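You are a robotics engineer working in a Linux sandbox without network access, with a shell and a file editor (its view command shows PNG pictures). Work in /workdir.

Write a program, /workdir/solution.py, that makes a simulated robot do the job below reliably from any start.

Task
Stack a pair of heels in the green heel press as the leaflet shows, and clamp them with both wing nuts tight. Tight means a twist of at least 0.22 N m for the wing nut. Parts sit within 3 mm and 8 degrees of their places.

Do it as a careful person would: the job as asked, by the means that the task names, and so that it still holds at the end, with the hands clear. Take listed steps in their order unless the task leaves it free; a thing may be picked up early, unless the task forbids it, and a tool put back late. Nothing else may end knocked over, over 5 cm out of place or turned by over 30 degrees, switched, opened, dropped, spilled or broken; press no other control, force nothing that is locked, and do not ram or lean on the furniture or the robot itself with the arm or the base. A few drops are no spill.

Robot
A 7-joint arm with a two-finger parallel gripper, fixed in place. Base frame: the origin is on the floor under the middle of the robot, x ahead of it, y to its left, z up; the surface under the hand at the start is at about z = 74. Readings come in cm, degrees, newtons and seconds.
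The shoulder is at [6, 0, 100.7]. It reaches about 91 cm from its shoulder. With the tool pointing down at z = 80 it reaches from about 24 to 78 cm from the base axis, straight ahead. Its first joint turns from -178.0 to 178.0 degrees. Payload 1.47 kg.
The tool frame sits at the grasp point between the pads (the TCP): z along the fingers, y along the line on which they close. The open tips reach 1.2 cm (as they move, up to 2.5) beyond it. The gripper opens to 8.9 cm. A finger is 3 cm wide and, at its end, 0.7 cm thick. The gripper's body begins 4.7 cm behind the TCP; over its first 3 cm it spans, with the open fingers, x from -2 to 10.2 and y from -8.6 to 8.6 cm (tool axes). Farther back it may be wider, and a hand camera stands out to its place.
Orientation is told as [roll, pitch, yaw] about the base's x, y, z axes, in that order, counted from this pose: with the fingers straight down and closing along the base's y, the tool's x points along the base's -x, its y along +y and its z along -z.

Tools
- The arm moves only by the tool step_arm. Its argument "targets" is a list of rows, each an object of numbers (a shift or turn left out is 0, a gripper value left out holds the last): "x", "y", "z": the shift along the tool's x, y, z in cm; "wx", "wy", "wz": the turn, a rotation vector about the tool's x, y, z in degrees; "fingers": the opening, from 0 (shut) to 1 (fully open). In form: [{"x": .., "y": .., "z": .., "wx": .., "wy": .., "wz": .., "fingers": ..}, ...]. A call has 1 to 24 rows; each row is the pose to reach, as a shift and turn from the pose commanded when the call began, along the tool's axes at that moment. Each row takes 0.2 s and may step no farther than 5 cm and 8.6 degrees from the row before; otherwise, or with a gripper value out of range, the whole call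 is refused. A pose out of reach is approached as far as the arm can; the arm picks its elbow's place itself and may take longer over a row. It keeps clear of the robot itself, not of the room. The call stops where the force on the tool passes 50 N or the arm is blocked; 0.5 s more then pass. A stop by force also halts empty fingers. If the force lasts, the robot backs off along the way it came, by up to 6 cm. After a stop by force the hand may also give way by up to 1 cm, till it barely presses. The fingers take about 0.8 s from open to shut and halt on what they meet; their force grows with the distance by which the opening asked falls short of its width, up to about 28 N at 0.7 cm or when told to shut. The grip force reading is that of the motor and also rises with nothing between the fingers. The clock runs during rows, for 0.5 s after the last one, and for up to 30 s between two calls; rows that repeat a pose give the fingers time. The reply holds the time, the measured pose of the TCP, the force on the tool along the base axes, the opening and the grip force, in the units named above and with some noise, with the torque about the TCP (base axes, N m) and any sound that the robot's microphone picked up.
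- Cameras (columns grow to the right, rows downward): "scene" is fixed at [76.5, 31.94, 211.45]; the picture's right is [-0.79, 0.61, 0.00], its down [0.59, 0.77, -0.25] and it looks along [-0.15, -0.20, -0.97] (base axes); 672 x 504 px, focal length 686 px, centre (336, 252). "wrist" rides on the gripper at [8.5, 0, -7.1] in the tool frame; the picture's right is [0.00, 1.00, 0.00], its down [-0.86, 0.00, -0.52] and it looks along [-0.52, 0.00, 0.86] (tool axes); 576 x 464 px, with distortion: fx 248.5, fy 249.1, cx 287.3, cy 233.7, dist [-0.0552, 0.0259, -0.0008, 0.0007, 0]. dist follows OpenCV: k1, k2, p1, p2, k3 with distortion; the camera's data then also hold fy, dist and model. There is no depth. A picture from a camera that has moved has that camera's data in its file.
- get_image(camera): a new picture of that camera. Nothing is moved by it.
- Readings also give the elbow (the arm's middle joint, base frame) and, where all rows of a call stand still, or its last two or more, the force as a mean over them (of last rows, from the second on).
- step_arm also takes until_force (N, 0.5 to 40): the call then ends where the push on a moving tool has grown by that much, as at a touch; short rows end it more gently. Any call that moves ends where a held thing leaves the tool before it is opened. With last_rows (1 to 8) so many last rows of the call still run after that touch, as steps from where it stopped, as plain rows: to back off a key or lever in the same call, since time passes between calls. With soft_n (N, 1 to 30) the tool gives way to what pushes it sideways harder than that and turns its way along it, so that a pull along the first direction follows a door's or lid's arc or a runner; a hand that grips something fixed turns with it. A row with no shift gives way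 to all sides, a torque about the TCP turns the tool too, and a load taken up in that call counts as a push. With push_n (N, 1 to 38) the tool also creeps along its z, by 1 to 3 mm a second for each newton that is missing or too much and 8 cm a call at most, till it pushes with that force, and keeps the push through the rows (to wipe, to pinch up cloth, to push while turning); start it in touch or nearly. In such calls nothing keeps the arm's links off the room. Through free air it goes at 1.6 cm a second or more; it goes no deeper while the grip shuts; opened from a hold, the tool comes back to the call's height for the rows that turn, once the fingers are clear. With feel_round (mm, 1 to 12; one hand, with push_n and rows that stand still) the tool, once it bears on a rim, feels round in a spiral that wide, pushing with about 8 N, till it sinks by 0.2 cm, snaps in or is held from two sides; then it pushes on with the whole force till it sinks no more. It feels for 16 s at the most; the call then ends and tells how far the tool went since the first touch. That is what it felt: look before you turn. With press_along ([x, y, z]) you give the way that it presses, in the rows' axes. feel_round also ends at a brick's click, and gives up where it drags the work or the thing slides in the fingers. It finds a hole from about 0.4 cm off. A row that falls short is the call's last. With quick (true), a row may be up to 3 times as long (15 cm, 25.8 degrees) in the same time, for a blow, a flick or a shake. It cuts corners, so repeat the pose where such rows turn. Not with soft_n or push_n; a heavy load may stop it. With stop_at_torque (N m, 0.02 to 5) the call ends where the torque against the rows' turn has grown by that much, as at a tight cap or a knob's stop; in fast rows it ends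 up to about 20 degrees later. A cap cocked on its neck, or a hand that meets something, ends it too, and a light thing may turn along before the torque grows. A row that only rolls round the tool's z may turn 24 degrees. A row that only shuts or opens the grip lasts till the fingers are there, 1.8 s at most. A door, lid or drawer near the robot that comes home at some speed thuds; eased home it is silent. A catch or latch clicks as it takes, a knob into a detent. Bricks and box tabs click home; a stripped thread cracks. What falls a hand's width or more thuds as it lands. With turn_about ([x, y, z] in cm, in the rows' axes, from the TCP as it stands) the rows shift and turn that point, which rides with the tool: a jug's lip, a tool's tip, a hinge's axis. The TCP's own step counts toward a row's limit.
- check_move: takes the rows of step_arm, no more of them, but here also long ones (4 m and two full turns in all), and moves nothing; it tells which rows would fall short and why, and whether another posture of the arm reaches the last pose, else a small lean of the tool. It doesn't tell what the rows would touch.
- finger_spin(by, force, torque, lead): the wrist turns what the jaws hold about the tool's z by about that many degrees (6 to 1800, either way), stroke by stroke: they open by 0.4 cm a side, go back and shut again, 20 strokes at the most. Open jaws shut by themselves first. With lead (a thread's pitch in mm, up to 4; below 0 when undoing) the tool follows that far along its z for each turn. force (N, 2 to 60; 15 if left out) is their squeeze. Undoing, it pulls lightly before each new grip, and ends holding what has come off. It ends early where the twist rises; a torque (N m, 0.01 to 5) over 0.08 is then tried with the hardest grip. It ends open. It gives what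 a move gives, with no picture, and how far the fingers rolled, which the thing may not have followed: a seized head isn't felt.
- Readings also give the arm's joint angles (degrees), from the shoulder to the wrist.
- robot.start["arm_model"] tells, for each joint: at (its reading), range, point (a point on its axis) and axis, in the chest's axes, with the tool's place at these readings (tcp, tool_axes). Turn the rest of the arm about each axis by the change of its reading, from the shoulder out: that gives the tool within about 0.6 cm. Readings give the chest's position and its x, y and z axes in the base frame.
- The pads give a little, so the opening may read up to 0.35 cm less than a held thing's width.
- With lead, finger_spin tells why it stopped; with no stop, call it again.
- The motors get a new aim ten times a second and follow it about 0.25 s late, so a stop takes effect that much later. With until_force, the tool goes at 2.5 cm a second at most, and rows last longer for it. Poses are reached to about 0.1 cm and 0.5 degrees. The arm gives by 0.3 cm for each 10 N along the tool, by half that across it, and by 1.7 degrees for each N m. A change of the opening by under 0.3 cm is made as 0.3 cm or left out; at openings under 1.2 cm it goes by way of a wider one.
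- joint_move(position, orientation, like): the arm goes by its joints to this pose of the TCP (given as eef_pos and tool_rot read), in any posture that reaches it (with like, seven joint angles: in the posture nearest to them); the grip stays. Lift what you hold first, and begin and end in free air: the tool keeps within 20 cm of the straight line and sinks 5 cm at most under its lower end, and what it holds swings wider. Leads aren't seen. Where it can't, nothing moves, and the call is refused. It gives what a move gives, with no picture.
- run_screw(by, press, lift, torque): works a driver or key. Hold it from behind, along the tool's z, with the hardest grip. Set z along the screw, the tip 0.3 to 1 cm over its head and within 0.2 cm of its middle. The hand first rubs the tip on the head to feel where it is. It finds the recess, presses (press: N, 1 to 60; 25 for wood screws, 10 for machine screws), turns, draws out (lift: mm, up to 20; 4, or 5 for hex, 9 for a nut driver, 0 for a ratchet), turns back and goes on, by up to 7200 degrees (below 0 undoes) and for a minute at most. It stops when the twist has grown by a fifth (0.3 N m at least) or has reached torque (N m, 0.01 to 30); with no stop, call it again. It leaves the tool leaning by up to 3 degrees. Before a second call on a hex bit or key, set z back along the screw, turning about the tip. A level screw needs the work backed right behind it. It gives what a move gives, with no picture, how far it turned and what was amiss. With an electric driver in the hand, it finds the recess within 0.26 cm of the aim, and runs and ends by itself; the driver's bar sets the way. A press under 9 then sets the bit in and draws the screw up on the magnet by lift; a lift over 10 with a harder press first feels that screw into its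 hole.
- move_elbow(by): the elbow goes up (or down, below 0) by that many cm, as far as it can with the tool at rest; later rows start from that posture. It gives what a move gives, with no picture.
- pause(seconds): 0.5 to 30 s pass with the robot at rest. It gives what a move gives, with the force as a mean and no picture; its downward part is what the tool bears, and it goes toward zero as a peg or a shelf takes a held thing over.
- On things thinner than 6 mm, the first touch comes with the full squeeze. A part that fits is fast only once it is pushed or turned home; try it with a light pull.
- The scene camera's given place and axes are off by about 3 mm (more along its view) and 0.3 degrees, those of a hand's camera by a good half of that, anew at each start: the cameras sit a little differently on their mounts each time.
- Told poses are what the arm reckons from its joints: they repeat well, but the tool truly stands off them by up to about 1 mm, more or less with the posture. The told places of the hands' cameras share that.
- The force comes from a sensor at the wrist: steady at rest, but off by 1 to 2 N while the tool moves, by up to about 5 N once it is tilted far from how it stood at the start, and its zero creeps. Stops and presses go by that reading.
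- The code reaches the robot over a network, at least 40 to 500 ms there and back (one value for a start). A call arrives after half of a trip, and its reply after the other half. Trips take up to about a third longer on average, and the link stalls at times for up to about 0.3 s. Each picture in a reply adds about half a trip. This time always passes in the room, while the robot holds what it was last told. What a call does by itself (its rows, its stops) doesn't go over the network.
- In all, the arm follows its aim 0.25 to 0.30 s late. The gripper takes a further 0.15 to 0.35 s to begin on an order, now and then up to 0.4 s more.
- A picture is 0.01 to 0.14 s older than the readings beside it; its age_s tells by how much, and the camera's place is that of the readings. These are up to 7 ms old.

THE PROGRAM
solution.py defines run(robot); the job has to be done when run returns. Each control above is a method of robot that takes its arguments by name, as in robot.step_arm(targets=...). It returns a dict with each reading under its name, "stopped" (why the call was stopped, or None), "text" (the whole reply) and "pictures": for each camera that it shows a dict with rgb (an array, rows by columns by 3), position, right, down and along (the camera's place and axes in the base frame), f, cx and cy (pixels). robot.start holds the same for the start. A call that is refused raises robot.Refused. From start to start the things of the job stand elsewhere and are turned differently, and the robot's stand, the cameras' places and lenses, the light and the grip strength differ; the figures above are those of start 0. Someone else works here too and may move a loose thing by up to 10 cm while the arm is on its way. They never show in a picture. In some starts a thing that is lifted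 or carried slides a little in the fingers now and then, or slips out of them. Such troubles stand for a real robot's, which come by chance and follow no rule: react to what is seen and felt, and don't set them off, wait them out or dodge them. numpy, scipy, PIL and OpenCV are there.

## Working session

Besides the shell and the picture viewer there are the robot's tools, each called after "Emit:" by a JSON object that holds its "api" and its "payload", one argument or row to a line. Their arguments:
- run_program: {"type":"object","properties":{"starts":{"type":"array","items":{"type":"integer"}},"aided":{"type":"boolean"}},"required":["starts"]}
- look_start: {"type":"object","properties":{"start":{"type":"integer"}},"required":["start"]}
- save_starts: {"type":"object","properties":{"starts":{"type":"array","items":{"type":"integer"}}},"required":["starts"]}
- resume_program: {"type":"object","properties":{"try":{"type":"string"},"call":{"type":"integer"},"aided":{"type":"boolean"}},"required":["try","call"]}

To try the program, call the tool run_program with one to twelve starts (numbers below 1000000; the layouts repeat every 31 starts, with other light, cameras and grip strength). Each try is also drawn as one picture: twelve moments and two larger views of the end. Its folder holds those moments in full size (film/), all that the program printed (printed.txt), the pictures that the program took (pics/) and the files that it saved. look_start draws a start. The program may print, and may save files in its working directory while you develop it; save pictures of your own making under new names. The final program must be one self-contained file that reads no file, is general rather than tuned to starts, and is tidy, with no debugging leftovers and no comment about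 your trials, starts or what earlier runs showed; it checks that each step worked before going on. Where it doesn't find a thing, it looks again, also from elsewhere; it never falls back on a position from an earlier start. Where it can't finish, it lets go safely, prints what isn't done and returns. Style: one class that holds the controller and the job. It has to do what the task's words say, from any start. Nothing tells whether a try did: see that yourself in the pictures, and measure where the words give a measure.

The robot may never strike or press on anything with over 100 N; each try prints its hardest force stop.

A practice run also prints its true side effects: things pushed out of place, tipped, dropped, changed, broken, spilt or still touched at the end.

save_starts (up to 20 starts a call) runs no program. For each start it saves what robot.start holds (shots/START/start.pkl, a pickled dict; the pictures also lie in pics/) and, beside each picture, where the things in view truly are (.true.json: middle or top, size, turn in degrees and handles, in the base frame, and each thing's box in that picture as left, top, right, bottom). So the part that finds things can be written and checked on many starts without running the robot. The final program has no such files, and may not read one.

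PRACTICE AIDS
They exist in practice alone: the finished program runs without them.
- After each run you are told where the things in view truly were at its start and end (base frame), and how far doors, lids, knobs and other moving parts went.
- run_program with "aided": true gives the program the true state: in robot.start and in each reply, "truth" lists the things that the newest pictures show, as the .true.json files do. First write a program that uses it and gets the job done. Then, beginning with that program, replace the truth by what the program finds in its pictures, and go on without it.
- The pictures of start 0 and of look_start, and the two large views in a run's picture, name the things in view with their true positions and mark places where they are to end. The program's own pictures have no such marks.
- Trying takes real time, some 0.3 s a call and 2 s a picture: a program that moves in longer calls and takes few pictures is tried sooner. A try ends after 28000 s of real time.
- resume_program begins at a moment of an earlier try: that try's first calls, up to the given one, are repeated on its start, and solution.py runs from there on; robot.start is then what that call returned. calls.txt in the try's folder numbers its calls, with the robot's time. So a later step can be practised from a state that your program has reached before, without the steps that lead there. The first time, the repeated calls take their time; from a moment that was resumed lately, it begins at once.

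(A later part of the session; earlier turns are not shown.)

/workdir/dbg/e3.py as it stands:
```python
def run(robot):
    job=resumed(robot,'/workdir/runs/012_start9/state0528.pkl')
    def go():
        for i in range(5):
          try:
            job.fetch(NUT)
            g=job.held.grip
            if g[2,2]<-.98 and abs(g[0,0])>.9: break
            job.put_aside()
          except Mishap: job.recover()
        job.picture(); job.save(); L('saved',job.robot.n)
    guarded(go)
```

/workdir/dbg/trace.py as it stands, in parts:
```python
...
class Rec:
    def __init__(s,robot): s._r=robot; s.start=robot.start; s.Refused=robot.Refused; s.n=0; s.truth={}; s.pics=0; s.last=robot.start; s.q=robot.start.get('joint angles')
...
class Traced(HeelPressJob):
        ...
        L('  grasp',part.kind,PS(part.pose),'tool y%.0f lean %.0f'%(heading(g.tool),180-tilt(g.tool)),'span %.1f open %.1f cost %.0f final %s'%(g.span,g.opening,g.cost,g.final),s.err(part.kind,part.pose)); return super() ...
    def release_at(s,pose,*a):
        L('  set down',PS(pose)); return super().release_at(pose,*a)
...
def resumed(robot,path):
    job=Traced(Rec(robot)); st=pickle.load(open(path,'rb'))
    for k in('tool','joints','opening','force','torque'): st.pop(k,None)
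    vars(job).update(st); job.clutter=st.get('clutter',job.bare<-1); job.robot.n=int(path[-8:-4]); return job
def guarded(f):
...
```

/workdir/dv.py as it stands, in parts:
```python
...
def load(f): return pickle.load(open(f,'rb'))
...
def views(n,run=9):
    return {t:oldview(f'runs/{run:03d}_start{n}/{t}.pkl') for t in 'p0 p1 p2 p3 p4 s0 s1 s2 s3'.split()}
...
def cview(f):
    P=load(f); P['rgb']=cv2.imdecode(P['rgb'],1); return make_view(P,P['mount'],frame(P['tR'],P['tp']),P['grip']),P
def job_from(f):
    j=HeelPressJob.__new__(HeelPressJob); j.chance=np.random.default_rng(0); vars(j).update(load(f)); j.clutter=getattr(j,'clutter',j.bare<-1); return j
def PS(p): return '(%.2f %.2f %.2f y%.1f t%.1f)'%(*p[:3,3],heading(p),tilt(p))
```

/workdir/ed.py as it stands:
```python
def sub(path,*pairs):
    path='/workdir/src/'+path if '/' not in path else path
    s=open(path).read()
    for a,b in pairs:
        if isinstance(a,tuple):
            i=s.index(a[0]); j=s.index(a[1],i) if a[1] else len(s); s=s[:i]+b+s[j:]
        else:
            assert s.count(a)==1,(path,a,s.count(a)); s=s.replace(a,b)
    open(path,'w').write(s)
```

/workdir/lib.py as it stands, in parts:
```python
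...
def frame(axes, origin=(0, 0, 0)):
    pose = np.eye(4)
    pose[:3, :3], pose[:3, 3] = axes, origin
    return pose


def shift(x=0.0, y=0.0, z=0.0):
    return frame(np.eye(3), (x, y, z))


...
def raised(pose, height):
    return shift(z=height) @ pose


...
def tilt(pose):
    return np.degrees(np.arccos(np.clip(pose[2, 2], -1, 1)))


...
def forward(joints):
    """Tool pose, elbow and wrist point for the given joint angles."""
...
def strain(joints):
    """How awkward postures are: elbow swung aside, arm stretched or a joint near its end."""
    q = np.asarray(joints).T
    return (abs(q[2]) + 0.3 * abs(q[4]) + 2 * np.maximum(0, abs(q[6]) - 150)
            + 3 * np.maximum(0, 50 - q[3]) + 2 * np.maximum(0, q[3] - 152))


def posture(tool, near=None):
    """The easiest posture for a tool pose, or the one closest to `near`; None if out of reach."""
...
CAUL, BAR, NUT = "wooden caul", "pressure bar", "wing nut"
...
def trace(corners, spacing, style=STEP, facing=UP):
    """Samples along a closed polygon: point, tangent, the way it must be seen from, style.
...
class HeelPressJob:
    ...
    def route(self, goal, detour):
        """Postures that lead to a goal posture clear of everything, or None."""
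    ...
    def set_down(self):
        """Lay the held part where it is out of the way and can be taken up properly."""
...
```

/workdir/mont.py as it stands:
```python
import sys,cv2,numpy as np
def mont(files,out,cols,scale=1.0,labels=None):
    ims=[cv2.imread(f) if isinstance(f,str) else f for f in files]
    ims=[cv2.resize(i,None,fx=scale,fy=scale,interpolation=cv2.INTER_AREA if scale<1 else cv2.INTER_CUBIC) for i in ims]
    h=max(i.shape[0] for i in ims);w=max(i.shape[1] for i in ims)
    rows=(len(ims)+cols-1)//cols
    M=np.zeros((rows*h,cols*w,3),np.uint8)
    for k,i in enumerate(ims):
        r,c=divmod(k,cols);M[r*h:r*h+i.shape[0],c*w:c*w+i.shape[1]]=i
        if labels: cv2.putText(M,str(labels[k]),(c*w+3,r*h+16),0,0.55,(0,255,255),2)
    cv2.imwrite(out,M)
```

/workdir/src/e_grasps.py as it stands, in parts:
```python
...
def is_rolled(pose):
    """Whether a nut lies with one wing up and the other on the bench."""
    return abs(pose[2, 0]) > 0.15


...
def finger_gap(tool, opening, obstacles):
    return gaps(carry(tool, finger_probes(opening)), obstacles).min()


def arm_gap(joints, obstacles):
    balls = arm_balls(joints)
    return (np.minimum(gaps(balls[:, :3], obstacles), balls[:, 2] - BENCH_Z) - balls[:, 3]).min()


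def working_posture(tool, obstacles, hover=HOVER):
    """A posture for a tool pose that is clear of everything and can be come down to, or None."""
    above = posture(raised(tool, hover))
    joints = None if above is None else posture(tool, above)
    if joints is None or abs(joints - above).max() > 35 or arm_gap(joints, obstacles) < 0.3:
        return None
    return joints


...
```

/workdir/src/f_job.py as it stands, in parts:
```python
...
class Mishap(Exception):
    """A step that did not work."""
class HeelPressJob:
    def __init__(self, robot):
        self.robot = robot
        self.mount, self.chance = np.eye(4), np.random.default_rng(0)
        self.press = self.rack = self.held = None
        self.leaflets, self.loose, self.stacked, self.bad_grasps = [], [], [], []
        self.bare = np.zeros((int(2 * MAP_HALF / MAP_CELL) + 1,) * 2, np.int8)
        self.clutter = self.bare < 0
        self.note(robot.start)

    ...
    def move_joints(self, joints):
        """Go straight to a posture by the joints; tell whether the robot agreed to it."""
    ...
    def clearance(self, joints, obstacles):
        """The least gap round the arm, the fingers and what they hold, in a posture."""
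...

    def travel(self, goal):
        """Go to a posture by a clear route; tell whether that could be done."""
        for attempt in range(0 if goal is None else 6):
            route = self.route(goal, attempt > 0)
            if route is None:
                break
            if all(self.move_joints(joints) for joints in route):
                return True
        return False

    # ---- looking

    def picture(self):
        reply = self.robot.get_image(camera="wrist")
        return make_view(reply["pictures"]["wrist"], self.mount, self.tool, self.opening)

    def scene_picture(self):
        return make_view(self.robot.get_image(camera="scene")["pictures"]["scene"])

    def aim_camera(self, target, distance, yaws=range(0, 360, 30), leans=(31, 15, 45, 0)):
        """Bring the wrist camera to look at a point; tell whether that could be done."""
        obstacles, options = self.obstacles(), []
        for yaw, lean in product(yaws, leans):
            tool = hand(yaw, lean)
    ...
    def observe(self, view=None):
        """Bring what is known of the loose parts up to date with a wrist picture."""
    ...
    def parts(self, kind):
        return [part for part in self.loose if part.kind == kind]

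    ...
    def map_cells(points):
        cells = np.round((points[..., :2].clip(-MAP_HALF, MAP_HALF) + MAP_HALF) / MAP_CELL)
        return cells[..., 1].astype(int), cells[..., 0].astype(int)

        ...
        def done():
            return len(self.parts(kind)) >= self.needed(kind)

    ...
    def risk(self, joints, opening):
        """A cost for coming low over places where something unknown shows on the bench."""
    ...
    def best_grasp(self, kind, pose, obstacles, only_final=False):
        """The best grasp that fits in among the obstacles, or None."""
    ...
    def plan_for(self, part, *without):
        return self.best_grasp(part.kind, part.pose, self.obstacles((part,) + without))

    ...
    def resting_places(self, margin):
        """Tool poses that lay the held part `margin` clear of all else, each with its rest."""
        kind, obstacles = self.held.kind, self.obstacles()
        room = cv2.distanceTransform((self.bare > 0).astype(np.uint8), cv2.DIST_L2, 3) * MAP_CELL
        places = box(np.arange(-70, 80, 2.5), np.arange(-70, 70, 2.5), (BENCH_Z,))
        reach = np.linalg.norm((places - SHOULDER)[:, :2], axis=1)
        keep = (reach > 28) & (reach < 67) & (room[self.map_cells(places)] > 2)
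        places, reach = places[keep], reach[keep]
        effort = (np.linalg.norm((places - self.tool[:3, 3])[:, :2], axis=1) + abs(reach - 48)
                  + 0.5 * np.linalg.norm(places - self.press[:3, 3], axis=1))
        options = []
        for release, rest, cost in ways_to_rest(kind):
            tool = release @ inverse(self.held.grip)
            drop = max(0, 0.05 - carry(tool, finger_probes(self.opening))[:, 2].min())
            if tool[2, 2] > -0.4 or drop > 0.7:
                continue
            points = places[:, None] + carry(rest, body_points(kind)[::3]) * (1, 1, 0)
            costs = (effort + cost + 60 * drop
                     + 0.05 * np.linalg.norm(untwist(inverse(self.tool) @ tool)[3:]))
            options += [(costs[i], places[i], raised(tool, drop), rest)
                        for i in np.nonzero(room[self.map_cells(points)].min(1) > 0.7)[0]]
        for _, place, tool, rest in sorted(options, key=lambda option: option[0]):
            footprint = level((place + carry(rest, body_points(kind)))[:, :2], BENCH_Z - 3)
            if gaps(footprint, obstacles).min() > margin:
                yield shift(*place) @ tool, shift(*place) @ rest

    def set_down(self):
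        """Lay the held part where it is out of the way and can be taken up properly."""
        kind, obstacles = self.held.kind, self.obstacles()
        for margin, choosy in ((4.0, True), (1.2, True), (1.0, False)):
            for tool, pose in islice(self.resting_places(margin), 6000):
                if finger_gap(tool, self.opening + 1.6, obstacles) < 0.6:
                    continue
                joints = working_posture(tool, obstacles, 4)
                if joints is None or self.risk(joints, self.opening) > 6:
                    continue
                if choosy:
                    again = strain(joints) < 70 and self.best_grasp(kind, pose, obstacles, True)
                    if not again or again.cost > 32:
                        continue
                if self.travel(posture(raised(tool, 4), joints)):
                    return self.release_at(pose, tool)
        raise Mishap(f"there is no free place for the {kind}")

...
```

```bash
cd /workdir && ls -l --time-style=full-iso runs/018_start9/*.* runs/017_start9/log.txt runs/017_start9/state* | cut -c30-; cat > t8.py <<'EOF'
from dv import *
import cProfile,pstats
j=job_from('runs/018_start9/state0528.pkl')
v,P=cview('runs/018_start9/c0541.pkl')
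j.tool=frame(P['tR'],P['tp']); j.joints=posture(j.tool); j.opening=4.36
j.held=SimpleNamespace(kind=NUT,width=4.36,final=True,grip=P['held'][1]); j.loose=[p for p in j.loose if p.pose[0,3]>50]
print(j.joints)
class Done(Exception): pass
def tr(goal):
    t=time.time(); r=j.route(goal,False); print('travel',goal,PS(forward(goal)[0]),r is not None and len(r),'%.1f'%(time.time()-t),'total %.1f'%(time.time()-t0))
    if r is not None or time.time()-t0>60: raise Done
j.travel=tr; t0=time.time()
try: j.set_down()
except Done: pass
EOF
timeout 300 python3 t8.py
```

```text
78 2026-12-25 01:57:47.320066871 +0000 runs/017_start9/log.txt
94 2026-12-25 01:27:35.338476090 +0000 runs/017_start9/state0528.pkl
79 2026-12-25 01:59:36.524328688 +0000 runs/018_start9/c0533.pkl
20 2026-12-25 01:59:49.805267654 +0000 runs/018_start9/c0541.pkl
01 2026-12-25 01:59:49.836061369 +0000 runs/018_start9/log.txt
 0 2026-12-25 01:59:23.856062536 +0000 runs/018_start9/printed.txt
63 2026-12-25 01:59:23.502603670 +0000 runs/018_start9/solution.py
94 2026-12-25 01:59:25.533926682 +0000 runs/018_start9/state0528.pkl
[149.61 107.37  58.73 161.88 -69.5   64.23 -66.  ]
travel [-17.91  11.3    5.22 130.49 -14.74  63.39 -18.  ] (39.20 -12.05 81.04 y15.0 t153.0) False 0.3 total 1.1
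travel [-12.15  13.08  -4.2  127.76  -7.09  65.38 -12.  ] (39.26 -12.50 81.04 y0.0 t153.0) False 0.3 total 1.5
travel [-22.18  13.97   2.27 126.31  -2.99  66.68  -3.  ] (39.20 -12.95 81.04 y-15.0 t153.0) False 0.3 total 1.8
travel [-17.21  14.    -6.73 126.38   4.67  66.69   3.  ] (39.02 -13.38 81.04 y-30.0 t153.0) False 0.3 total 2.2
travel [-30.53 -12.58  17.33 162.16 -46.39  31.9  -63.  ] (35.00 -13.24 81.04 y90.0 t153.0) False 0.3 total 2.5
travel [-13.64 -12.09   2.28 162.62 -56.53  28.59 -66.  ] (37.05 -10.80 81.04 y105.0 t153.0) False 0.3 total 2.8
travel [-71.73  -7.9    3.11 158.03  55.18  31.54  63.  ] (23.24 -30.00 81.04 y-180.0 t153.0) False 0.2 total 3.2
travel [15.15 36.87 -3.07 90.35  0.6  79.8  -3.  ] (54.20 10.45 81.04 y15.0 t153.0) False 0.3 total 3.7
travel [ 7.08 36.46  3.24 91.11  2.71 79.1   9.  ] (54.26 10.00 81.04 y0.0 t153.0) False 0.3 total 4.0
travel [ 17.02  35.93  -1.56  92.01  -5.71  78.37 -12.  ] (54.02 10.88 81.04 y30.0 t153.0) False 0.3 total 4.3
travel [ 5.   34.76  2.11 94.14  8.84 76.52 18.  ] (54.20 9.55 81.04 y-15.0 t153.0) False 0.3 total 4.6
travel [ 19.18  33.82  -0.7   95.79 -11.68  75.19 -21.  ] (53.74 11.24 81.04 y45.0 t153.0) False 0.3 total 4.9
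travel [ 21.81  30.75  -0.88 101.29 -17.19  70.38 -30.  ] (53.38 11.52 81.04 y60.0 t153.0) False 0.3 total 5.2
travel [ 25.04  26.99  -2.35 107.98 -22.3   64.11 -39.  ] (52.95 11.70 81.04 y75.0 t153.0) False 0.3 total 5.5
travel [10.11 32.43  3.77 97.75 -2.64 76.9   0.  ] (51.70 10.45 81.04 y15.0 t153.0) False 0.3 total 5.8
travel [ 7.51 31.98  3.08 98.54  3.21 76.12  9.  ] (51.76 10.00 81.04 y0.0 t153.0) False 0.3 total 6.1
travel [ 19.77  31.65  -3.97  99.18  -4.41  75.53 -12.  ] (51.52 10.88 81.04 y30.0 t153.0) False 0.3 total 6.4
travel [  4.61  30.39   2.89 101.38   8.87  73.63  18.  ] (51.70 9.55 81.04 y-15.0 t153.0) False 0.3 total 6.7
travel [ 22.86  29.75  -4.06 102.57  -9.97  72.51 -21.  ] (51.24 11.24 81.04 y45.0 t153.0) False 0.3 total 7.0
travel [ 28.97  22.87  -5.32 115.35 -27.25  56.58 -48.  ] (52.50 11.76 81.04 y90.0 t153.0) False 0.3 total 7.3
travel [ 26.6   26.94  -5.25 107.6  -15.19  67.9  -30.  ] (50.88 11.52 81.04 y60.0 t153.0) False 0.3 total 7.6
travel [ 22.06  18.57   2.2  122.44 -36.82  50.   -54.  ] (52.05 11.70 81.04 y105.0 t153.0) False 0.3 total 7.9
travel [ 21.84  23.36   2.28 113.53 -24.29  63.19 -36.  ] (50.45 11.70 81.04 y75.0 t153.0) False 0.3 total 8.2
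travel [ 25.09  14.45  -2.18 129.58 -42.59  40.79 -63.  ] (51.62 11.52 81.04 y120.0 t153.0) False 0.3 total 8.5
travel [ 26.27  19.32  -1.19 120.45 -29.19  56.1  -45.  ] (50.00 11.76 81.04 y90.0 t153.0) False 0.3 total 8.8
travel [ 11.61  28.21   2.57 104.58  -1.66  74.25   0.  ] (49.20 10.45 81.04 y15.0 t153.0) False 0.3 total 9.1
travel [  8.08  27.75   2.86 105.39   3.76  73.48   9.  ] (49.26 10.00 81.04 y0.0 t153.0) False 0.3 total 9.4
travel [ 15.08  27.54   2.31 105.72  -7.06  73.35  -9.  ] (49.02 10.88 81.04 y30.0 t153.0) False 0.3 total 9.7
travel [  4.18  26.23   3.69 108.09   9.02  71.05  18.  ] (49.20 9.55 81.04 y-15.0 t153.0) False 0.3 total 10.0
travel [ 18.79  25.8    1.55 108.72 -12.29  70.79 -18.  ] (48.74 11.24 81.04 y45.0 t153.0) False 0.3 total 10.3
travel [ 31.98  15.2   -6.87 127.63 -34.33  47.91 -54.  ] (49.55 11.70 81.04 y105.0 t153.0) False 0.2 total 10.5
travel [ 27.28  10.99  -7.08 135.81 -49.38  31.05 -72.  ] (51.26 11.24 81.04 y135.0 t153.0) False 0.3 total 10.9
travel [ 23.08  23.14  -0.22 113.29 -17.28  66.65 -27.  ] (48.38 11.52 81.04 y60.0 t153.0) False 0.2 total 11.1
travel [15.1  37.98 -0.08 88.41  0.06 80.61  0.  ] (54.20 12.95 81.04 y15.0 t153.0) False 0.2 total 11.4
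travel [13.5  37.32 -1.92 89.62  6.55 79.69  9.  ] (54.26 12.50 81.04 y0.0 t153.0) False 0.3 total 11.7
travel [16.7  37.33  1.76 89.61 -6.43 79.69 -9.  ] (54.02 13.38 81.04 y30.0 t153.0) False 0.3 total 12.0
travel [11.75 35.42 -3.25 93.08 12.72 76.97 18.  ] (54.20 12.05 81.04 y-15.0 t153.0) False 0.3 total 12.3
travel [ 28.4   19.78  -3.58 119.07 -22.06  61.07 -36.  ] (47.95 11.70 81.04 y75.0 t153.0) False 0.3 total 12.6
travel [ 21.1   11.11   3.13 134.07 -44.54  41.09 -60.  ] (49.12 11.52 81.04 y120.0 t153.0) False 0.3 total 13.0
travel [ 25.61   8.53  -9.59 140.53 -57.53  21.2  -81.  ] (50.98 10.88 81.04 y150.0 t153.0) False 0.3 total 13.3
travel [ 18.46  35.43   3.09  93.06 -12.6   76.97 -18.  ] (53.74 13.74 81.04 y45.0 t153.0) False 0.3 total 13.6
travel [ 2.56 32.46  4.83 98.61 14.06 71.54 30.  ] (54.02 11.62 81.04 y-30.0 t153.0) False 0.3 total 13.9
travel [ 20.52  32.48   3.53  98.34 -18.29  72.57 -27.  ] (53.38 14.02 81.04 y60.0 t153.0) False 0.3 total 14.2
travel [ 22.    15.97   4.54 125.28 -30.98  55.87 -42.  ] (47.50 11.76 81.04 y90.0 t153.0) False 0.3 total 14.5
travel [13.52 41.69 -1.77 82.12 -0.23 83.17 -3.  ] (56.70 10.45 81.04 y15.0 t153.0) False 0.3 total 14.8
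travel [ 6.75 41.32  3.38 82.87  2.23 82.5   9.  ] (56.76 10.00 81.04 y0.0 t153.0) False 0.3 total 15.1
travel [ 25.34   7.52  -3.92 140.17 -51.45  31.47 -69.  ] (48.76 11.24 81.04 y135.0 t153.0) False 0.3 total 15.4
travel [16.89 33.5  -1.47 95.92  1.05 77.6   0.  ] (51.70 12.95 81.04 y15.0 t153.0) False 0.3 total 15.8
travel [14.55 32.83 -2.4  97.12  7.01 76.68  9.  ] (51.76 12.50 81.04 y0.0 t153.0) False 0.3 total 16.1
travel [ 14.66  40.61   0.71  84.08  -7.15  81.63 -12.  ] (56.52 10.88 81.04 y30.0 t153.0) False 0.3 total 16.4
travel [ 5.39 39.47  1.29 86.19  8.93 79.79 18.  ] (56.70 9.55 81.04 y-15.0 t153.0) False 0.3 total 16.7
travel [19.27 32.94 -0.55 96.9  -4.92 76.75 -9.  ] (51.52 13.38 81.04 y30.0 t153.0) False 0.2 total 17.0
travel [ 12.18   7.47  -1.57 143.14 -67.24  12.09 -90.  ] (50.80 10.45 81.04 y165.0 t153.0) False 0.3 total 17.3
travel [ 12.04  31.01  -2.85 100.35  12.72  74.03  18.  ] (51.70 12.05 81.04 y-15.0 t153.0) False 0.3 total 17.6
travel [ 23.    28.76   2.82 104.94 -23.52  66.66 -36.  ] (52.95 14.20 81.04 y75.0 t153.0) False 0.3 total 17.9
travel [ 16.03  38.26   2.46  88.38 -13.59  78.26 -21.  ] (56.24 11.24 81.04 y45.0 t153.0) False 0.3 total 18.2
travel [ 13.46  24.18   1.16 110.94  -0.67  71.89   0.  ] (46.70 10.45 81.04 y15.0 t153.0) False 0.3 total 18.5
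travel [ 21.88  31.23  -0.11  99.95 -10.66  74.17 -18.  ] (51.24 13.74 81.04 y45.0 t153.0) False 0.3 total 18.8
travel [  8.81  23.7    2.55 111.79   4.35  71.11   9.  ] (46.76 10.00 81.04 y0.0 t153.0) False 0.3 total 19.1
travel [ 3.66 36.5   0.2  91.57 15.03 75.35 27.  ] (56.52 9.12 81.04 y-30.0 t153.0) False 0.3 total 19.4
travel [ 28.53  11.76  -1.91 132.15 -36.13  48.06 -51.  ] (47.05 11.70 81.04 y105.0 t153.0) False 0.3 total 19.8
travel [ 18.09  23.6   -0.21 111.92  -5.7   71.05  -9.  ] (46.52 10.88 81.04 y30.0 t153.0) False 0.3 total 20.1
travel [  9.15  28.2   -2.42 105.3   18.07  69.75  27.  ] (51.52 11.62 81.04 y-30.0 t153.0) False 0.3 total 20.4
travel [  3.68  22.23   4.57 114.39   9.25  68.72  18.  ] (46.70 9.55 81.04 y-15.0 t153.0) False 0.3 total 20.7
travel [ 17.73  34.9    3.14  94.48 -19.38  73.23 -30.  ] (55.88 11.52 81.04 y60.0 t153.0) False 0.3 total 21.0
travel [ 23.13  22.02  -2.2  114.64 -10.59  68.61 -18.  ] (46.24 11.24 81.04 y45.0 t153.0) False 0.3 total 21.3
travel [ 29.17   5.04 -12.18 144.84 -59.72  21.44 -78.  ] (48.48 10.88 81.04 y150.0 t153.0) False 0.3 total 21.6
travel [ 24.95  28.52  -0.6  104.74 -16.05  69.96 -27.  ] (50.88 14.02 81.04 y60.0 t153.0) False 0.3 total 21.9
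travel [ 25.96  24.56   0.84 112.3  -28.51  59.42 -45.  ] (52.50 14.26 81.04 y90.0 t153.0) False 0.3 total 22.2
travel [ 29.12  19.58  -5.48 118.88 -15.3   64.64 -27.  ] (45.88 11.52 81.04 y60.0 t153.0) False 0.3 total 22.5
travel [ 39.29   7.84 -13.82 138.89 -41.98  39.27 -60.  ] (46.62 11.52 81.04 y120.0 t153.0) False 0.3 total 22.9
travel [ 19.8   30.85   2.64 101.74 -24.65  66.73 -39.  ] (55.45 11.70 81.04 y75.0 t153.0) False 0.3 total 23.2
travel [ 28.69  25.07  -2.38 110.84 -21.09  64.25 -36.  ] (50.45 14.20 81.04 y75.0 t153.0) False 0.3 total 23.5
travel [ 29.38  20.24  -2.51 119.9  -33.59  51.08 -54.  ] (52.05 14.20 81.04 y105.0 t153.0) False 0.3 total 23.7
travel [ 56.55   5.31 -45.45 148.15 -64.99   8.98 -90.  ] (48.30 10.45 81.04 y165.0 t153.0) False 0.3 total 24.1
travel [ 23.97  16.31   2.35 124.04 -23.82  60.53 -33.  ] (45.45 11.70 81.04 y75.0 t153.0) False 0.3 total 24.4
travel [ 22.22  26.43   0.95 109.58 -29.67  58.99 -48.  ] (55.00 11.76 81.04 y90.0 t153.0) False 0.3 total 24.7
travel [ 33.35  21.16  -5.81 117.77 -25.98  57.23 -45.  ] (50.00 14.26 81.04 y90.0 t153.0) False 0.3 total 25.0
travel [ 19.06  29.32  -3.09 102.79   2.04  74.94   0.  ] (49.20 12.95 81.04 y15.0 t153.0) False 0.3 total 25.3
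travel [ 15.87  28.63  -3.1  104.     7.55  74.01   9.  ] (49.26 12.50 81.04 y0.0 t153.0) False 0.3 total 25.6
travel [ 14.91   4.09   7.91 144.36 -53.43  32.29 -66.  ] (46.26 11.24 81.04 y135.0 t153.0) False 0.3 total 25.9
travel [ 22.32  28.88  -3.1  103.59  -3.49  74.17  -9.  ] (49.02 13.38 81.04 y30.0 t153.0) False 0.3 total 26.2
travel [ 12.47  26.84  -2.63 107.08  12.87  71.41  18.  ] (49.20 12.05 81.04 y-15.0 t153.0) False 0.3 total 26.6
travel [ 32.06  12.52  -4.42 130.26 -28.53  54.08 -42.  ] (45.00 11.76 81.04 y90.0 t153.0) False 0.3 total 26.9
travel [ 33.03  16.14  -7.16 127.24 -39.18  41.89 -63.  ] (51.62 14.02 81.04 y120.0 t153.0) False 0.3 total 27.2
travel [ 25.94  27.35  -3.65 106.3   -8.85  71.72 -18.  ] (48.74 13.74 81.04 y45.0 t153.0) False 0.3 total 27.5
travel [  8.58  24.12  -1.21 111.76  17.93  67.23  27.  ] (49.02 11.62 81.04 y-30.0 t153.0) False 0.3 total 27.8
travel [ 24.77  22.    -1.8  117.47 -34.82  50.25 -57.  ] (54.55 11.70 81.04 y105.0 t153.0) False 0.3 total 28.1
travel [ 26.7   16.92   1.68 124.62 -35.34  50.97 -51.  ] (49.55 14.20 81.04 y105.0 t153.0) False 0.3 total 28.4
travel [   2.32    4.76    0.79  154.89  -40.94   -8.12 -150.  ] (48.30 9.55 81.04 y-165.0 t153.0) False 0.3 total 28.7
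travel [ 30.22  24.88  -5.24 110.69 -13.94  67.69 -27.  ] (48.38 14.02 81.04 y60.0 t153.0) False 0.3 total 29.1
travel [ 30.58   1.38 -12.42 149.03 -61.91  22.22 -75.  ] (45.98 10.88 81.04 y150.0 t153.0) False 0.3 total 29.4
travel [ 21.06   8.5    7.16 136.47 -37.76  48.48 -48.  ] (44.55 11.70 81.04 y105.0 t153.0) False 0.3 total 29.7
travel [ 19.67  12.49   4.2  133.2  -50.29  34.63 -69.  ] (51.26 13.74 81.04 y135.0 t153.0) False 0.3 total 30.0
travel [ 26.88  17.89  -5.19 124.89 -40.53  40.79 -66.  ] (54.12 11.52 81.04 y120.0 t153.0) False 0.3 total 30.3
travel [ 25.48  21.58   2.41 116.09 -22.85  63.44 -33.  ] (47.95 14.20 81.04 y75.0 t153.0) False 0.3 total 30.6
travel [ 15.86  20.29  -0.66 116.94   0.34  69.78   0.  ] (44.20 10.45 81.04 y15.0 t153.0) False 0.3 total 30.9
travel [  9.78  19.77   2.08 117.83   5.    68.98   9.  ] (44.26 10.00 81.04 y0.0 t153.0) False 0.3 total 31.2
travel [ 31.47  12.78  -4.1  131.7  -40.98  42.07 -60.  ] (49.12 14.02 81.04 y120.0 t153.0) False 0.3 total 31.6
travel [ 21.96  19.83  -3.4  117.76  -4.33  69.01  -9.  ] (44.02 10.88 81.04 y30.0 t153.0) False 0.3 total 31.9
travel [  3.05  18.32   5.62 120.36   9.57  66.63  18.  ] (44.20 9.55 81.04 y-15.0 t153.0) False 0.3 total 32.2
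travel [ 17.28  18.42   5.08 120.09 -12.61  67.33 -15.  ] (43.74 11.24 81.04 y45.0 t153.0) False 0.3 total 32.5
travel [ 34.84   4.27  -7.71 143.03 -43.69  40.05 -57.  ] (44.12 11.52 81.04 y120.0 t153.0) False 0.3 total 32.8
travel [ 30.73  17.73  -1.57 122.6  -27.66  56.86 -42.  ] (47.50 14.26 81.04 y90.0 t153.0) False 0.3 total 33.1
travel [ 16.14   9.76   3.83 138.26 -58.14  24.89 -78.  ] (50.98 13.38 81.04 y150.0 t153.0) False 0.3 total 33.4
travel [16.75 34.81  1.58 93.75  0.59 78.41  3.  ] (51.70 15.45 81.04 y15.0 t153.0) False 0.3 total 33.7
travel [ 27.15  14.43  -8.03 131.28 -47.25  30.99 -75.  ] (53.76 11.24 81.04 y135.0 t153.0) False 0.3 total 34.0
travel [14.56 33.86  0.48 95.45  6.66 76.98 12.  ] (51.76 15.00 81.04 y0.0 t153.0) False 0.3 total 34.3
travel [ 24.15  15.99   1.   123.98 -17.11  63.79 -24.  ] (43.38 11.52 81.04 y60.0 t153.0) False 0.3 total 34.6
travel [ 37.28   9.22 -12.3  138.08 -47.57  32.47 -69.  ] (48.76 13.74 81.04 y135.0 t153.0) False 0.3 total 34.9
travel [18.83 34.53  2.84 94.28 -5.56 78.07 -6.  ] (51.52 15.88 81.04 y30.0 t153.0) False 0.3 total 35.2
travel [12.07 31.76  0.03 99.19 12.42 73.82 21.  ] (51.70 14.55 81.04 y-15.0 t153.0) False 0.2 total 35.5
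travel [ 13.16  25.35   4.41 109.19  -0.74  72.5    3.  ] (46.70 12.95 81.04 y15.0 t153.0) False 0.3 total 35.8
travel [ 17.56  24.62  -4.11 110.41   8.18  71.63   9.  ] (46.76 12.50 81.04 y0.0 t153.0) False 0.3 total 36.1
travel [ 27.92  33.03  -4.55  97.11  -7.32  75.36 -18.  ] (51.24 16.24 81.04 y45.0 t153.0) False 0.3 total 36.4
travel [ 17.37  24.99   3.46 109.75  -5.88  72.13  -6.  ] (46.52 13.38 81.04 y30.0 t153.0) False 0.3 total 36.7
travel [  9.1   28.73   0.61 104.57  17.77  69.05  30.  ] (51.52 14.12 81.04 y-30.0 t153.0) False 0.3 total 37.1
travel [ 37.88  13.71  -8.33 129.54 -32.68  49.1  -51.  ] (47.05 14.20 81.04 y105.0 t153.0) False 0.3 total 37.4
travel [ 13.11  22.83  -2.62 113.39  13.16  69.06  18.  ] (46.70 12.05 81.04 y-15.0 t153.0) False 0.3 total 37.7
travel [ 33.19  12.9   -5.74 129.06 -21.54  58.85 -33.  ] (42.95 11.70 81.04 y75.0 t153.0) False 0.3 total 38.0
travel [ 25.64   8.44 -10.97 142.   -62.93  13.01 -90.  ] (50.80 12.95 81.04 y165.0 t153.0) False 0.3 total 38.3
travel [ 21.73  23.58   2.17 112.11 -10.92  70.12 -15.  ] (46.24 13.74 81.04 y45.0 t153.0) False 0.3 total 38.6
travel [ 30.91  30.44  -4.76 101.75 -12.87  71.21 -27.  ] (50.88 16.52 81.04 y60.0 t153.0) False 0.3 total 38.9
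travel [ 22.39  11.94  -7.18 136.07 -55.35  21.38 -84.  ] (53.48 10.88 81.04 y150.0 t153.0) False 0.3 total 39.2
travel [  7.94  20.17   0.02 117.87  17.95  64.96  27.  ] (46.52 11.62 81.04 y-30.0 t153.0) False 0.2 total 39.4
travel [ 11.41   6.44   9.75 142.52 -60.08  25.28 -75.  ] (48.48 13.38 81.04 y150.0 t153.0) False 0.3 total 39.8
travel [  5.46  25.04   2.53 111.11  22.79  62.84  39.  ] (51.24 13.76 81.04 y-45.0 t153.0) False 0.2 total 40.0
travel [ 26.68  21.23  -0.05 116.08 -15.78  66.55 -24.  ] (45.88 14.02 81.04 y60.0 t153.0) False 0.3 total 40.3
travel [15.09 39.38  2.9  86.1  -0.59 81.53  3.  ] (54.20 15.45 81.04 y15.0 t153.0) False 0.3 total 40.6
travel [ 25.27   9.19   4.03 134.66 -30.04  54.22 -39.  ] (42.50 11.76 81.04 y90.0 t153.0) False 0.3 total 40.9
travel [13.62 38.39  0.88 87.86  6.04 80.06 12.  ] (54.26 15.00 81.04 y0.0 t153.0) False 0.2 total 41.1
travel [ 43.27  -2.57 -23.71 153.09 -64.09  23.71 -72.  ] (43.48 10.88 81.04 y150.0 t153.0) False 0.2 total 41.3
travel [ 27.49   9.51   1.52 135.95 -42.62  42.54 -57.  ] (46.62 14.02 81.04 y120.0 t153.0) False 0.3 total 41.6
travel [ 26.28  27.04   3.1  107.52 -22.26  66.8  -33.  ] (50.45 16.70 81.04 y75.0 t153.0) False 0.3 total 41.9
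travel [22.46 38.94 -2.79 86.9  -2.86 80.81 -9.  ] (54.02 15.88 81.04 y30.0 t153.0) False 0.3 total 42.2
travel [11.87 36.17 -0.45 91.86 12.26 76.8  21.  ] (54.20 14.55 81.04 y-15.0 t153.0) False 0.3 total 42.5
travel [ 24.13  37.15  -1.16  90.11  -9.27  78.16 -18.  ] (53.74 16.24 81.04 y45.0 t153.0) False 0.3 total 42.8
travel [  6.11  10.95   4.16 138.69 -65.18  13.09 -93.  ] (53.30 10.45 81.04 y165.0 t153.0) False 0.3 total 43.1
travel [13.59 42.91  1.2  80.01 -0.98 84.09  0.  ] (56.70 12.95 81.04 y15.0 t153.0) False 0.3 total 43.4
travel [12.66 42.22 -1.63 81.27  6.2  83.14  9.  ] (56.76 12.50 81.04 y0.0 t153.0) False 0.3 total 43.7
travel [ 32.79  18.15  -3.95 121.35 -20.46  61.5  -33.  ] (45.45 14.20 81.04 y75.0 t153.0) False 0.3 total 44.0
travel [ 39.93   5.29 -24.43 146.29 -64.87  12.56 -87.  ] (48.30 12.95 81.04 y165.0 t153.0) False 0.3 total 44.3
travel [ 9.72 32.97 -0.75 97.63 17.93 71.88 30.  ] (54.02 14.12 81.04 y-30.0 t153.0) False 0.3 total 44.6
travel [ 20.15  42.12  -3.77  81.58  -3.47  82.72 -12.  ] (56.52 13.38 81.04 y30.0 t153.0) False 0.3 total 44.9
travel [ 5.65 40.15  4.04 85.23  8.3  79.61 21.  ] (56.70 12.05 81.04 y-15.0 t153.0) False 0.3 total 45.2
travel [ 21.06   8.56   1.41 149.42  36.7   -5.97 150.  ] (50.80 12.05 81.04 y-165.0 t153.0) False 0.3 total 45.6
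travel [ 42.84   5.13 -13.02 141.06 -35.09  47.05 -48.  ] (42.05 11.70 81.04 y105.0 t153.0) False 0.3 total 45.9
travel [ 29.74  23.06   0.87 114.42 -27.21  60.06 -42.  ] (50.00 16.76 81.04 y90.0 t153.0) False 0.3 total 46.2
travel [ 18.74  30.58   0.1  100.7    1.75  75.67   3.  ] (49.20 15.45 81.04 y15.0 t153.0) False 0.3 total 46.5
travel [ 15.75  29.63  -0.09 102.39   7.36  74.25  12.  ] (49.26 15.00 81.04 y0.0 t153.0) False 0.3 total 46.7
travel [ 26.19  34.29  -0.49  95.28 -15.15  73.8  -27.  ] (53.38 16.52 81.04 y60.0 t153.0) False 0.2 total 47.0
travel [ 21.49  39.85  -1.74  85.66 -10.16  79.39 -21.  ] (56.24 13.74 81.04 y45.0 t153.0) False 0.3 total 47.3
travel [ 21.65  30.38   0.45 101.06  -3.94  75.38  -6.  ] (49.02 15.88 81.04 y30.0 t153.0) False 0.3 total 47.6
travel [ 36.94   5.79 -10.36 142.21 -49.33  33.14 -66.  ] (46.26 13.74 81.04 y135.0 t153.0) False 0.3 total 47.9
travel [ 12.4   27.6    0.37 105.94  12.73  71.16  21.  ] (49.20 14.55 81.04 y-15.0 t153.0) False 0.3 total 48.2
travel [ 3.79 36.9   3.08 91.11 14.38 74.65 30.  ] (56.52 11.62 81.04 y-30.0 t153.0) False 0.3 total 48.5
travel [  7.09  29.07   0.19 104.6   23.14  65.51  39.  ] (53.74 13.76 81.04 y-45.0 t153.0) False 0.3 total 48.8
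travel [ 26.45  14.5    4.38 127.18 -29.16  56.71 -39.  ] (45.00 14.26 81.04 y90.0 t153.0) False 0.3 total 49.1
travel [ 24.72  29.03   0.48 103.43  -9.48  73.38 -15.  ] (48.74 16.24 81.04 y45.0 t153.0) False 0.3 total 49.4
travel [ 23.25  36.54  -0.82  91.67 -16.17  74.39 -30.  ] (55.88 14.02 81.04 y60.0 t153.0) False 0.3 total 49.7
travel [  8.43  24.69   1.95 111.04  17.8   66.5   30.  ] (49.02 14.12 81.04 y-30.0 t153.0) False 0.3 total 50.0
travel [  12.96   11.14   -7.91  141.52  -60.68    1.15 -114.  ] (53.24 10.00 81.04 y-180.0 t153.0) False 0.3 total 50.3
travel [ 28.74  30.62  -1.01 101.86 -20.51  67.92 -36.  ] (52.95 16.70 81.04 y75.0 t153.0) False 0.2 total 50.6
travel [ 19.14  16.51  -3.22 122.63   1.4   67.89   0.  ] (41.70 10.45 81.04 y15.0 t153.0) False 0.3 total 50.9
travel [ 33.97  18.85  -2.98 121.75 -32.23  52.15 -51.  ] (49.55 16.70 81.04 y105.0 t153.0) False 0.3 total 51.2
travel [ 11.14  15.91   1.31 123.57   5.72  67.07   9.  ] (41.76 10.00 81.04 y0.0 t153.0) False 0.3 total 51.5
travel [-17.67   1.19  46.65 147.   -45.2   41.19 -54.  ] (41.62 11.52 81.04 y120.0 t153.0) False 0.3 total 51.8
travel [ 14.42  16.16   5.5  123.24  -6.52  67.49  -6.  ] (41.52 10.88 81.04 y30.0 t153.0) False 0.3 total 52.1
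travel [ 28.22  26.67  -0.3  107.56 -14.75  69.74 -24.  ] (48.38 16.52 81.04 y60.0 t153.0) False 0.3 total 52.4
travel [ 16.37  11.21   2.86 143.97  48.52  -3.19 135.  ] (53.30 9.55 81.04 y-165.0 t153.0) False 0.3 total 52.8
travel [  2.14  14.47   6.98 126.07   9.98  64.76  18.  ] (41.70 9.55 81.04 y-15.0 t153.0) False 0.3 total 53.0
travel [ 56.81   3.31 -34.38 147.27 -57.39  23.12 -75.  ] (45.98 13.38 81.04 y150.0 t153.0) False 0.3 total 53.4
travel [  3.49  21.16   5.14 117.25  22.65  60.42  39.  ] (48.74 13.76 81.04 y-45.0 t153.0) False 0.2 total 53.6
travel [ 25.47  32.52  -1.18  98.94 -21.56  67.91 -39.  ] (55.45 14.20 81.04 y75.0 t153.0) False 0.2 total 53.9
travel [ 34.67  10.38  -3.35 133.82 -34.17  49.36 -48.  ] (44.55 14.20 81.04 y105.0 t153.0) False 0.3 total 54.2
travel [ 22.64  14.73   0.61 125.43 -10.81  65.56 -15.  ] (41.24 11.24 81.04 y45.0 t153.0) False 0.2 total 54.4
travel [ 31.84  26.48  -2.87 109.29 -25.54  60.7  -45.  ] (52.50 16.76 81.04 y90.0 t153.0) False 0.3 total 54.8
travel [ 15.29  21.45   2.9  115.2    0.44  70.33   3.  ] (44.20 12.95 81.04 y15.0 t153.0) False 0.3 total 55.1
travel [  9.53  20.73   5.36 116.54   5.19  69.06  12.  ] (44.26 12.50 81.04 y0.0 t153.0) False 0.3 total 55.4
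travel [ 32.43  23.51  -2.34 113.09 -19.73  64.59 -33.  ] (47.95 16.70 81.04 y75.0 t153.0) False 0.3 total 55.6
travel [12.11 47.15 -0.52 72.66 -1.13 87.15 -3.  ] (59.20 10.45 81.04 y15.0 t153.0) False 0.3 total 55.9
travel [ 20.82  21.18   0.7  115.61  -4.35  70.01  -6.  ] (44.02 13.38 81.04 y30.0 t153.0) False 0.3 total 56.2
travel [ 6.53 46.79  3.5  73.44  1.77 86.49  9.  ] (59.26 10.00 81.04 y0.0 t153.0) False 0.3 total 56.5
travel [ 24.46  14.8    6.31 128.51 -42.14  45.53 -57.  ] (49.12 16.52 81.04 y120.0 t153.0) False 0.3 total 56.8
travel [ 14.04  18.94  -2.87 119.35  13.56  66.95  18.  ] (44.20 12.05 81.04 y-15.0 t153.0) False 0.3 total 57.1
travel [ 32.69  12.54  -6.4  129.05 -15.03  62.19 -24.  ] (40.88 11.52 81.04 y60.0 t153.0) False 0.3 total 57.4
travel [ 20.31  -3.26   5.93 152.91 -52.57  32.32 -63.  ] (41.26 11.24 81.04 y135.0 t153.0) False 0.3 total 57.7
travel [ 12.59  45.88   3.05  75.06  -8.86  85.47 -12.  ] (59.02 10.88 81.04 y30.0 t153.0) False 0.3 total 58.0
travel [ 5.81 44.69  0.34 77.22  9.23 83.59 18.  ] (59.20 9.55 81.04 y-15.0 t153.0) False 0.3 total 58.3
travel [ 28.11  28.13  -2.79 106.87 -26.62  60.18 -48.  ] (55.00 14.26 81.04 y90.0 t153.0) False 0.3 total 58.6
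travel [ 26.68  19.94  -1.95 117.72  -9.06  68.12 -15.  ] (43.74 13.74 81.04 y45.0 t153.0) False 0.3 total 58.9
travel [ 18.91  43.05  -2.24  80.31 -10.94  80.97 -24.  ] (58.74 11.24 81.04 y45.0 t153.0) False 0.3 total 59.2
travel [ 17.29   6.45  13.5  140.01 -44.1   43.29 -54.  ] (44.12 14.02 81.04 y120.0 t153.0) False 0.3 total 59.5
travel [  7.19  16.29   1.36 123.69  18.1   62.92  27.  ] (44.02 11.62 81.04 y-30.0 t153.0) False 0.3 total 59.9
travel [ 35.44  22.18  -6.11 117.04 -30.57  52.38 -54.  ] (52.05 16.70 81.04 y105.0 t153.0) False 0.3 total 60.1
```

```bash
cd /workdir
python3 - <<'EOF'
from ed import sub
sub('f_job.py',
(('    def travel(self','    # ---- looking'),'''    def travel(self, goal):
        """Go to a posture by a clear route; tell whether that could be done.

        Where there is none, the arm first goes back along the way it last came.
        """
        refused = False
        for _ in range(0 if goal is None else 7):
            route = self.route(goal, refused)
            if route is not None:
                self.trail = [self.joints] + route[:-1]
                if all(self.move_joints(joints) for joints in route):
                    return True
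                refused, self.trail = True, []
            elif not (self.trail and self.can_retrace() and self.move_joints(self.trail.pop())):
                break
        return False

    def can_retrace(self):
        obstacles = self.obstacles()
        return all(self.clearance(joints, obstacles) > 0.5
                   for joints in np.linspace(self.joints, self.trail[-1], 30)[5:])

'''),
("self.leaflets, self.loose, self.stacked, self.bad_grasps = [], [], [], []","self.leaflets, self.loose, self.stacked = [], [], []\n        self.bad_grasps, self.trail = [], []"),
('''                  + 0.5 * np.linalg.norm(places - self.press[:3, 3], axis=1))
''','''                  + 0.5 * np.linalg.norm(places - self.press[:3, 3], axis=1)
                  - 3 * np.minimum(room[self.map_cells(places)], 11))
'''),
(('    def set_down(self','    def release_at'),'''    def ways_down(self, margin, choosy):
        """Ways to set the held part down; if `choosy`, so that it can be taken up properly."""
        obstacles, checks = self.obstacles(), 0
        for tool, pose in islice(self.resting_places(margin), 3000):
            if finger_gap(tool, self.opening + 1.6, obstacles) < 0.6:
                continue
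            joints = working_posture(tool, obstacles, 4)
            if joints is None or self.risk(joints, self.opening) > 6:
                continue
            if choosy:
                checks += 1
                if checks > 250:
                    return
                again = strain(joints) < 60 and self.best_grasp(self.held.kind, pose, obstacles, True)
                if not again or again.cost > 30:
                    continue
            yield tool, pose, posture(raised(tool, 4), joints)

    def set_down(self):
        """Lay the held part on the bench, out of the way."""
        for margin, choosy in ((4.0, True), (1.2, True), (1.0, False)):
            for tool, pose, above in islice(self.ways_down(margin, choosy), 3):
                if self.travel(above):
                    return self.release_at(pose, tool)
        raise Mishap(f"there is no free place for the {self.held.kind}")

'''))
sub('e_grasps.py',('''    if joints is None or abs(joints - above).max() > 35 or arm_gap(joints, obstacles) < 0.3:
        return None
    return joints
''','''    if joints is None or abs(joints - above)[1::2].max() > 30 or strain(joints) > 90:
        return None
    return joints if min(arm_gap(joints, obstacles), arm_gap(above, obstacles)) > 0.3 else None
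'''))
sub('dbg/trace.py',("vars(job).update(st); job.clutter","vars(job).update(st); job.trail=[]; job.clutter"))
EOF
./mk.sh dbg/trace.py dbg/e3.py; cat > t12.py <<'EOF'
import sys
from dv import *
def offline(n):
    f=f'v/job{n}.pkl'
    j=HeelPressJob.__new__(HeelPressJob)
    if os.path.exists(f) and 'new' not in sys.argv: vars(j).update(load(f)); return j
    V=views(n); Q,m,Ls=load(f'v/cal{n}.pkl')
    d=load(f'shots/{n}/start.pkl')
    j.__init__(SimpleNamespace(start=d)); j.press,j.leaflets,j.mount=Q,Ls,m
    for v in V.values(): v.eye=v.told@m; j.observe(v)
    for p in j.loose: p.views=[]
    j.robot=None; pickle.dump(vars(j),open(f,'wb')); return j
if __name__=='__main__':
  for n in range(int(sys.argv[1]),31,2):
    j=offline(n); out=[]
    nuts=j.parts(NUT); others=[p for p in j.loose if p.kind!=NUT]
    worst=[]
    for p in others:
        if p.kind==BAR: g=j.plan_for(p,*j.parts(CAUL))
        else: g=j.plan_for(p)
        worst.append('-' if g is None else 'F' if g.final else 'r')
    j.loose=nuts
    j.stacked=[SimpleNamespace(kind=CAUL,pose=j.press@shift(z=5.6)),SimpleNamespace(kind=BAR,pose=j.press@shift(z=6.8))]
    for p in nuts:
        g=j.plan_for(p)
        out.append('t%.0f%s '%(tilt(p.pose),'R'*is_rolled(p.pose))+('NONE' if g is None else '%s c%.0f l%.0f s%.0f'%('F' if g.final else 'r',g.cost,180-tilt(g.tool),strain(g.joints))))
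    print(n,''.join(worst),out,flush=True)
EOF
(timeout 560 python3 t12.py 0 > v/o0.txt 2>&1 & timeout 560 python3 t12.py 1 > v/o1.txt 2>&1; wait); sort -n v/o0.txt v/o1.txt | head -40
```

```text
                                        ~~~^~~~~~~~~~~~~~~~~~
                                        ~~~^~~~~~~~~~~~~~~~~~
    out.append('t%.0f%s '%(tilt(p.pose),'R'*is_rolled(p.pose))+('NONE' if g is None else '%s c%.0f l%.0f s%.0f'%('F' if g.final else 'r',g.cost,180-tilt(g.tool),strain(g.joints))))
    out.append('t%.0f%s '%(tilt(p.pose),'R'*is_rolled(p.pose))+('NONE' if g is None else '%s c%.0f l%.0f s%.0f'%('F' if g.final else 'r',g.cost,180-tilt(g.tool),strain(g.joints))))
  File "/workdir/t12.py", line 26, in <module>
  File "/workdir/t12.py", line 26, in <module>
Traceback (most recent call last):
Traceback (most recent call last):
TypeError: can't multiply sequence by non-int of type 'numpy.bool'
TypeError: can't multiply sequence by non-int of type 'numpy.bool'
```

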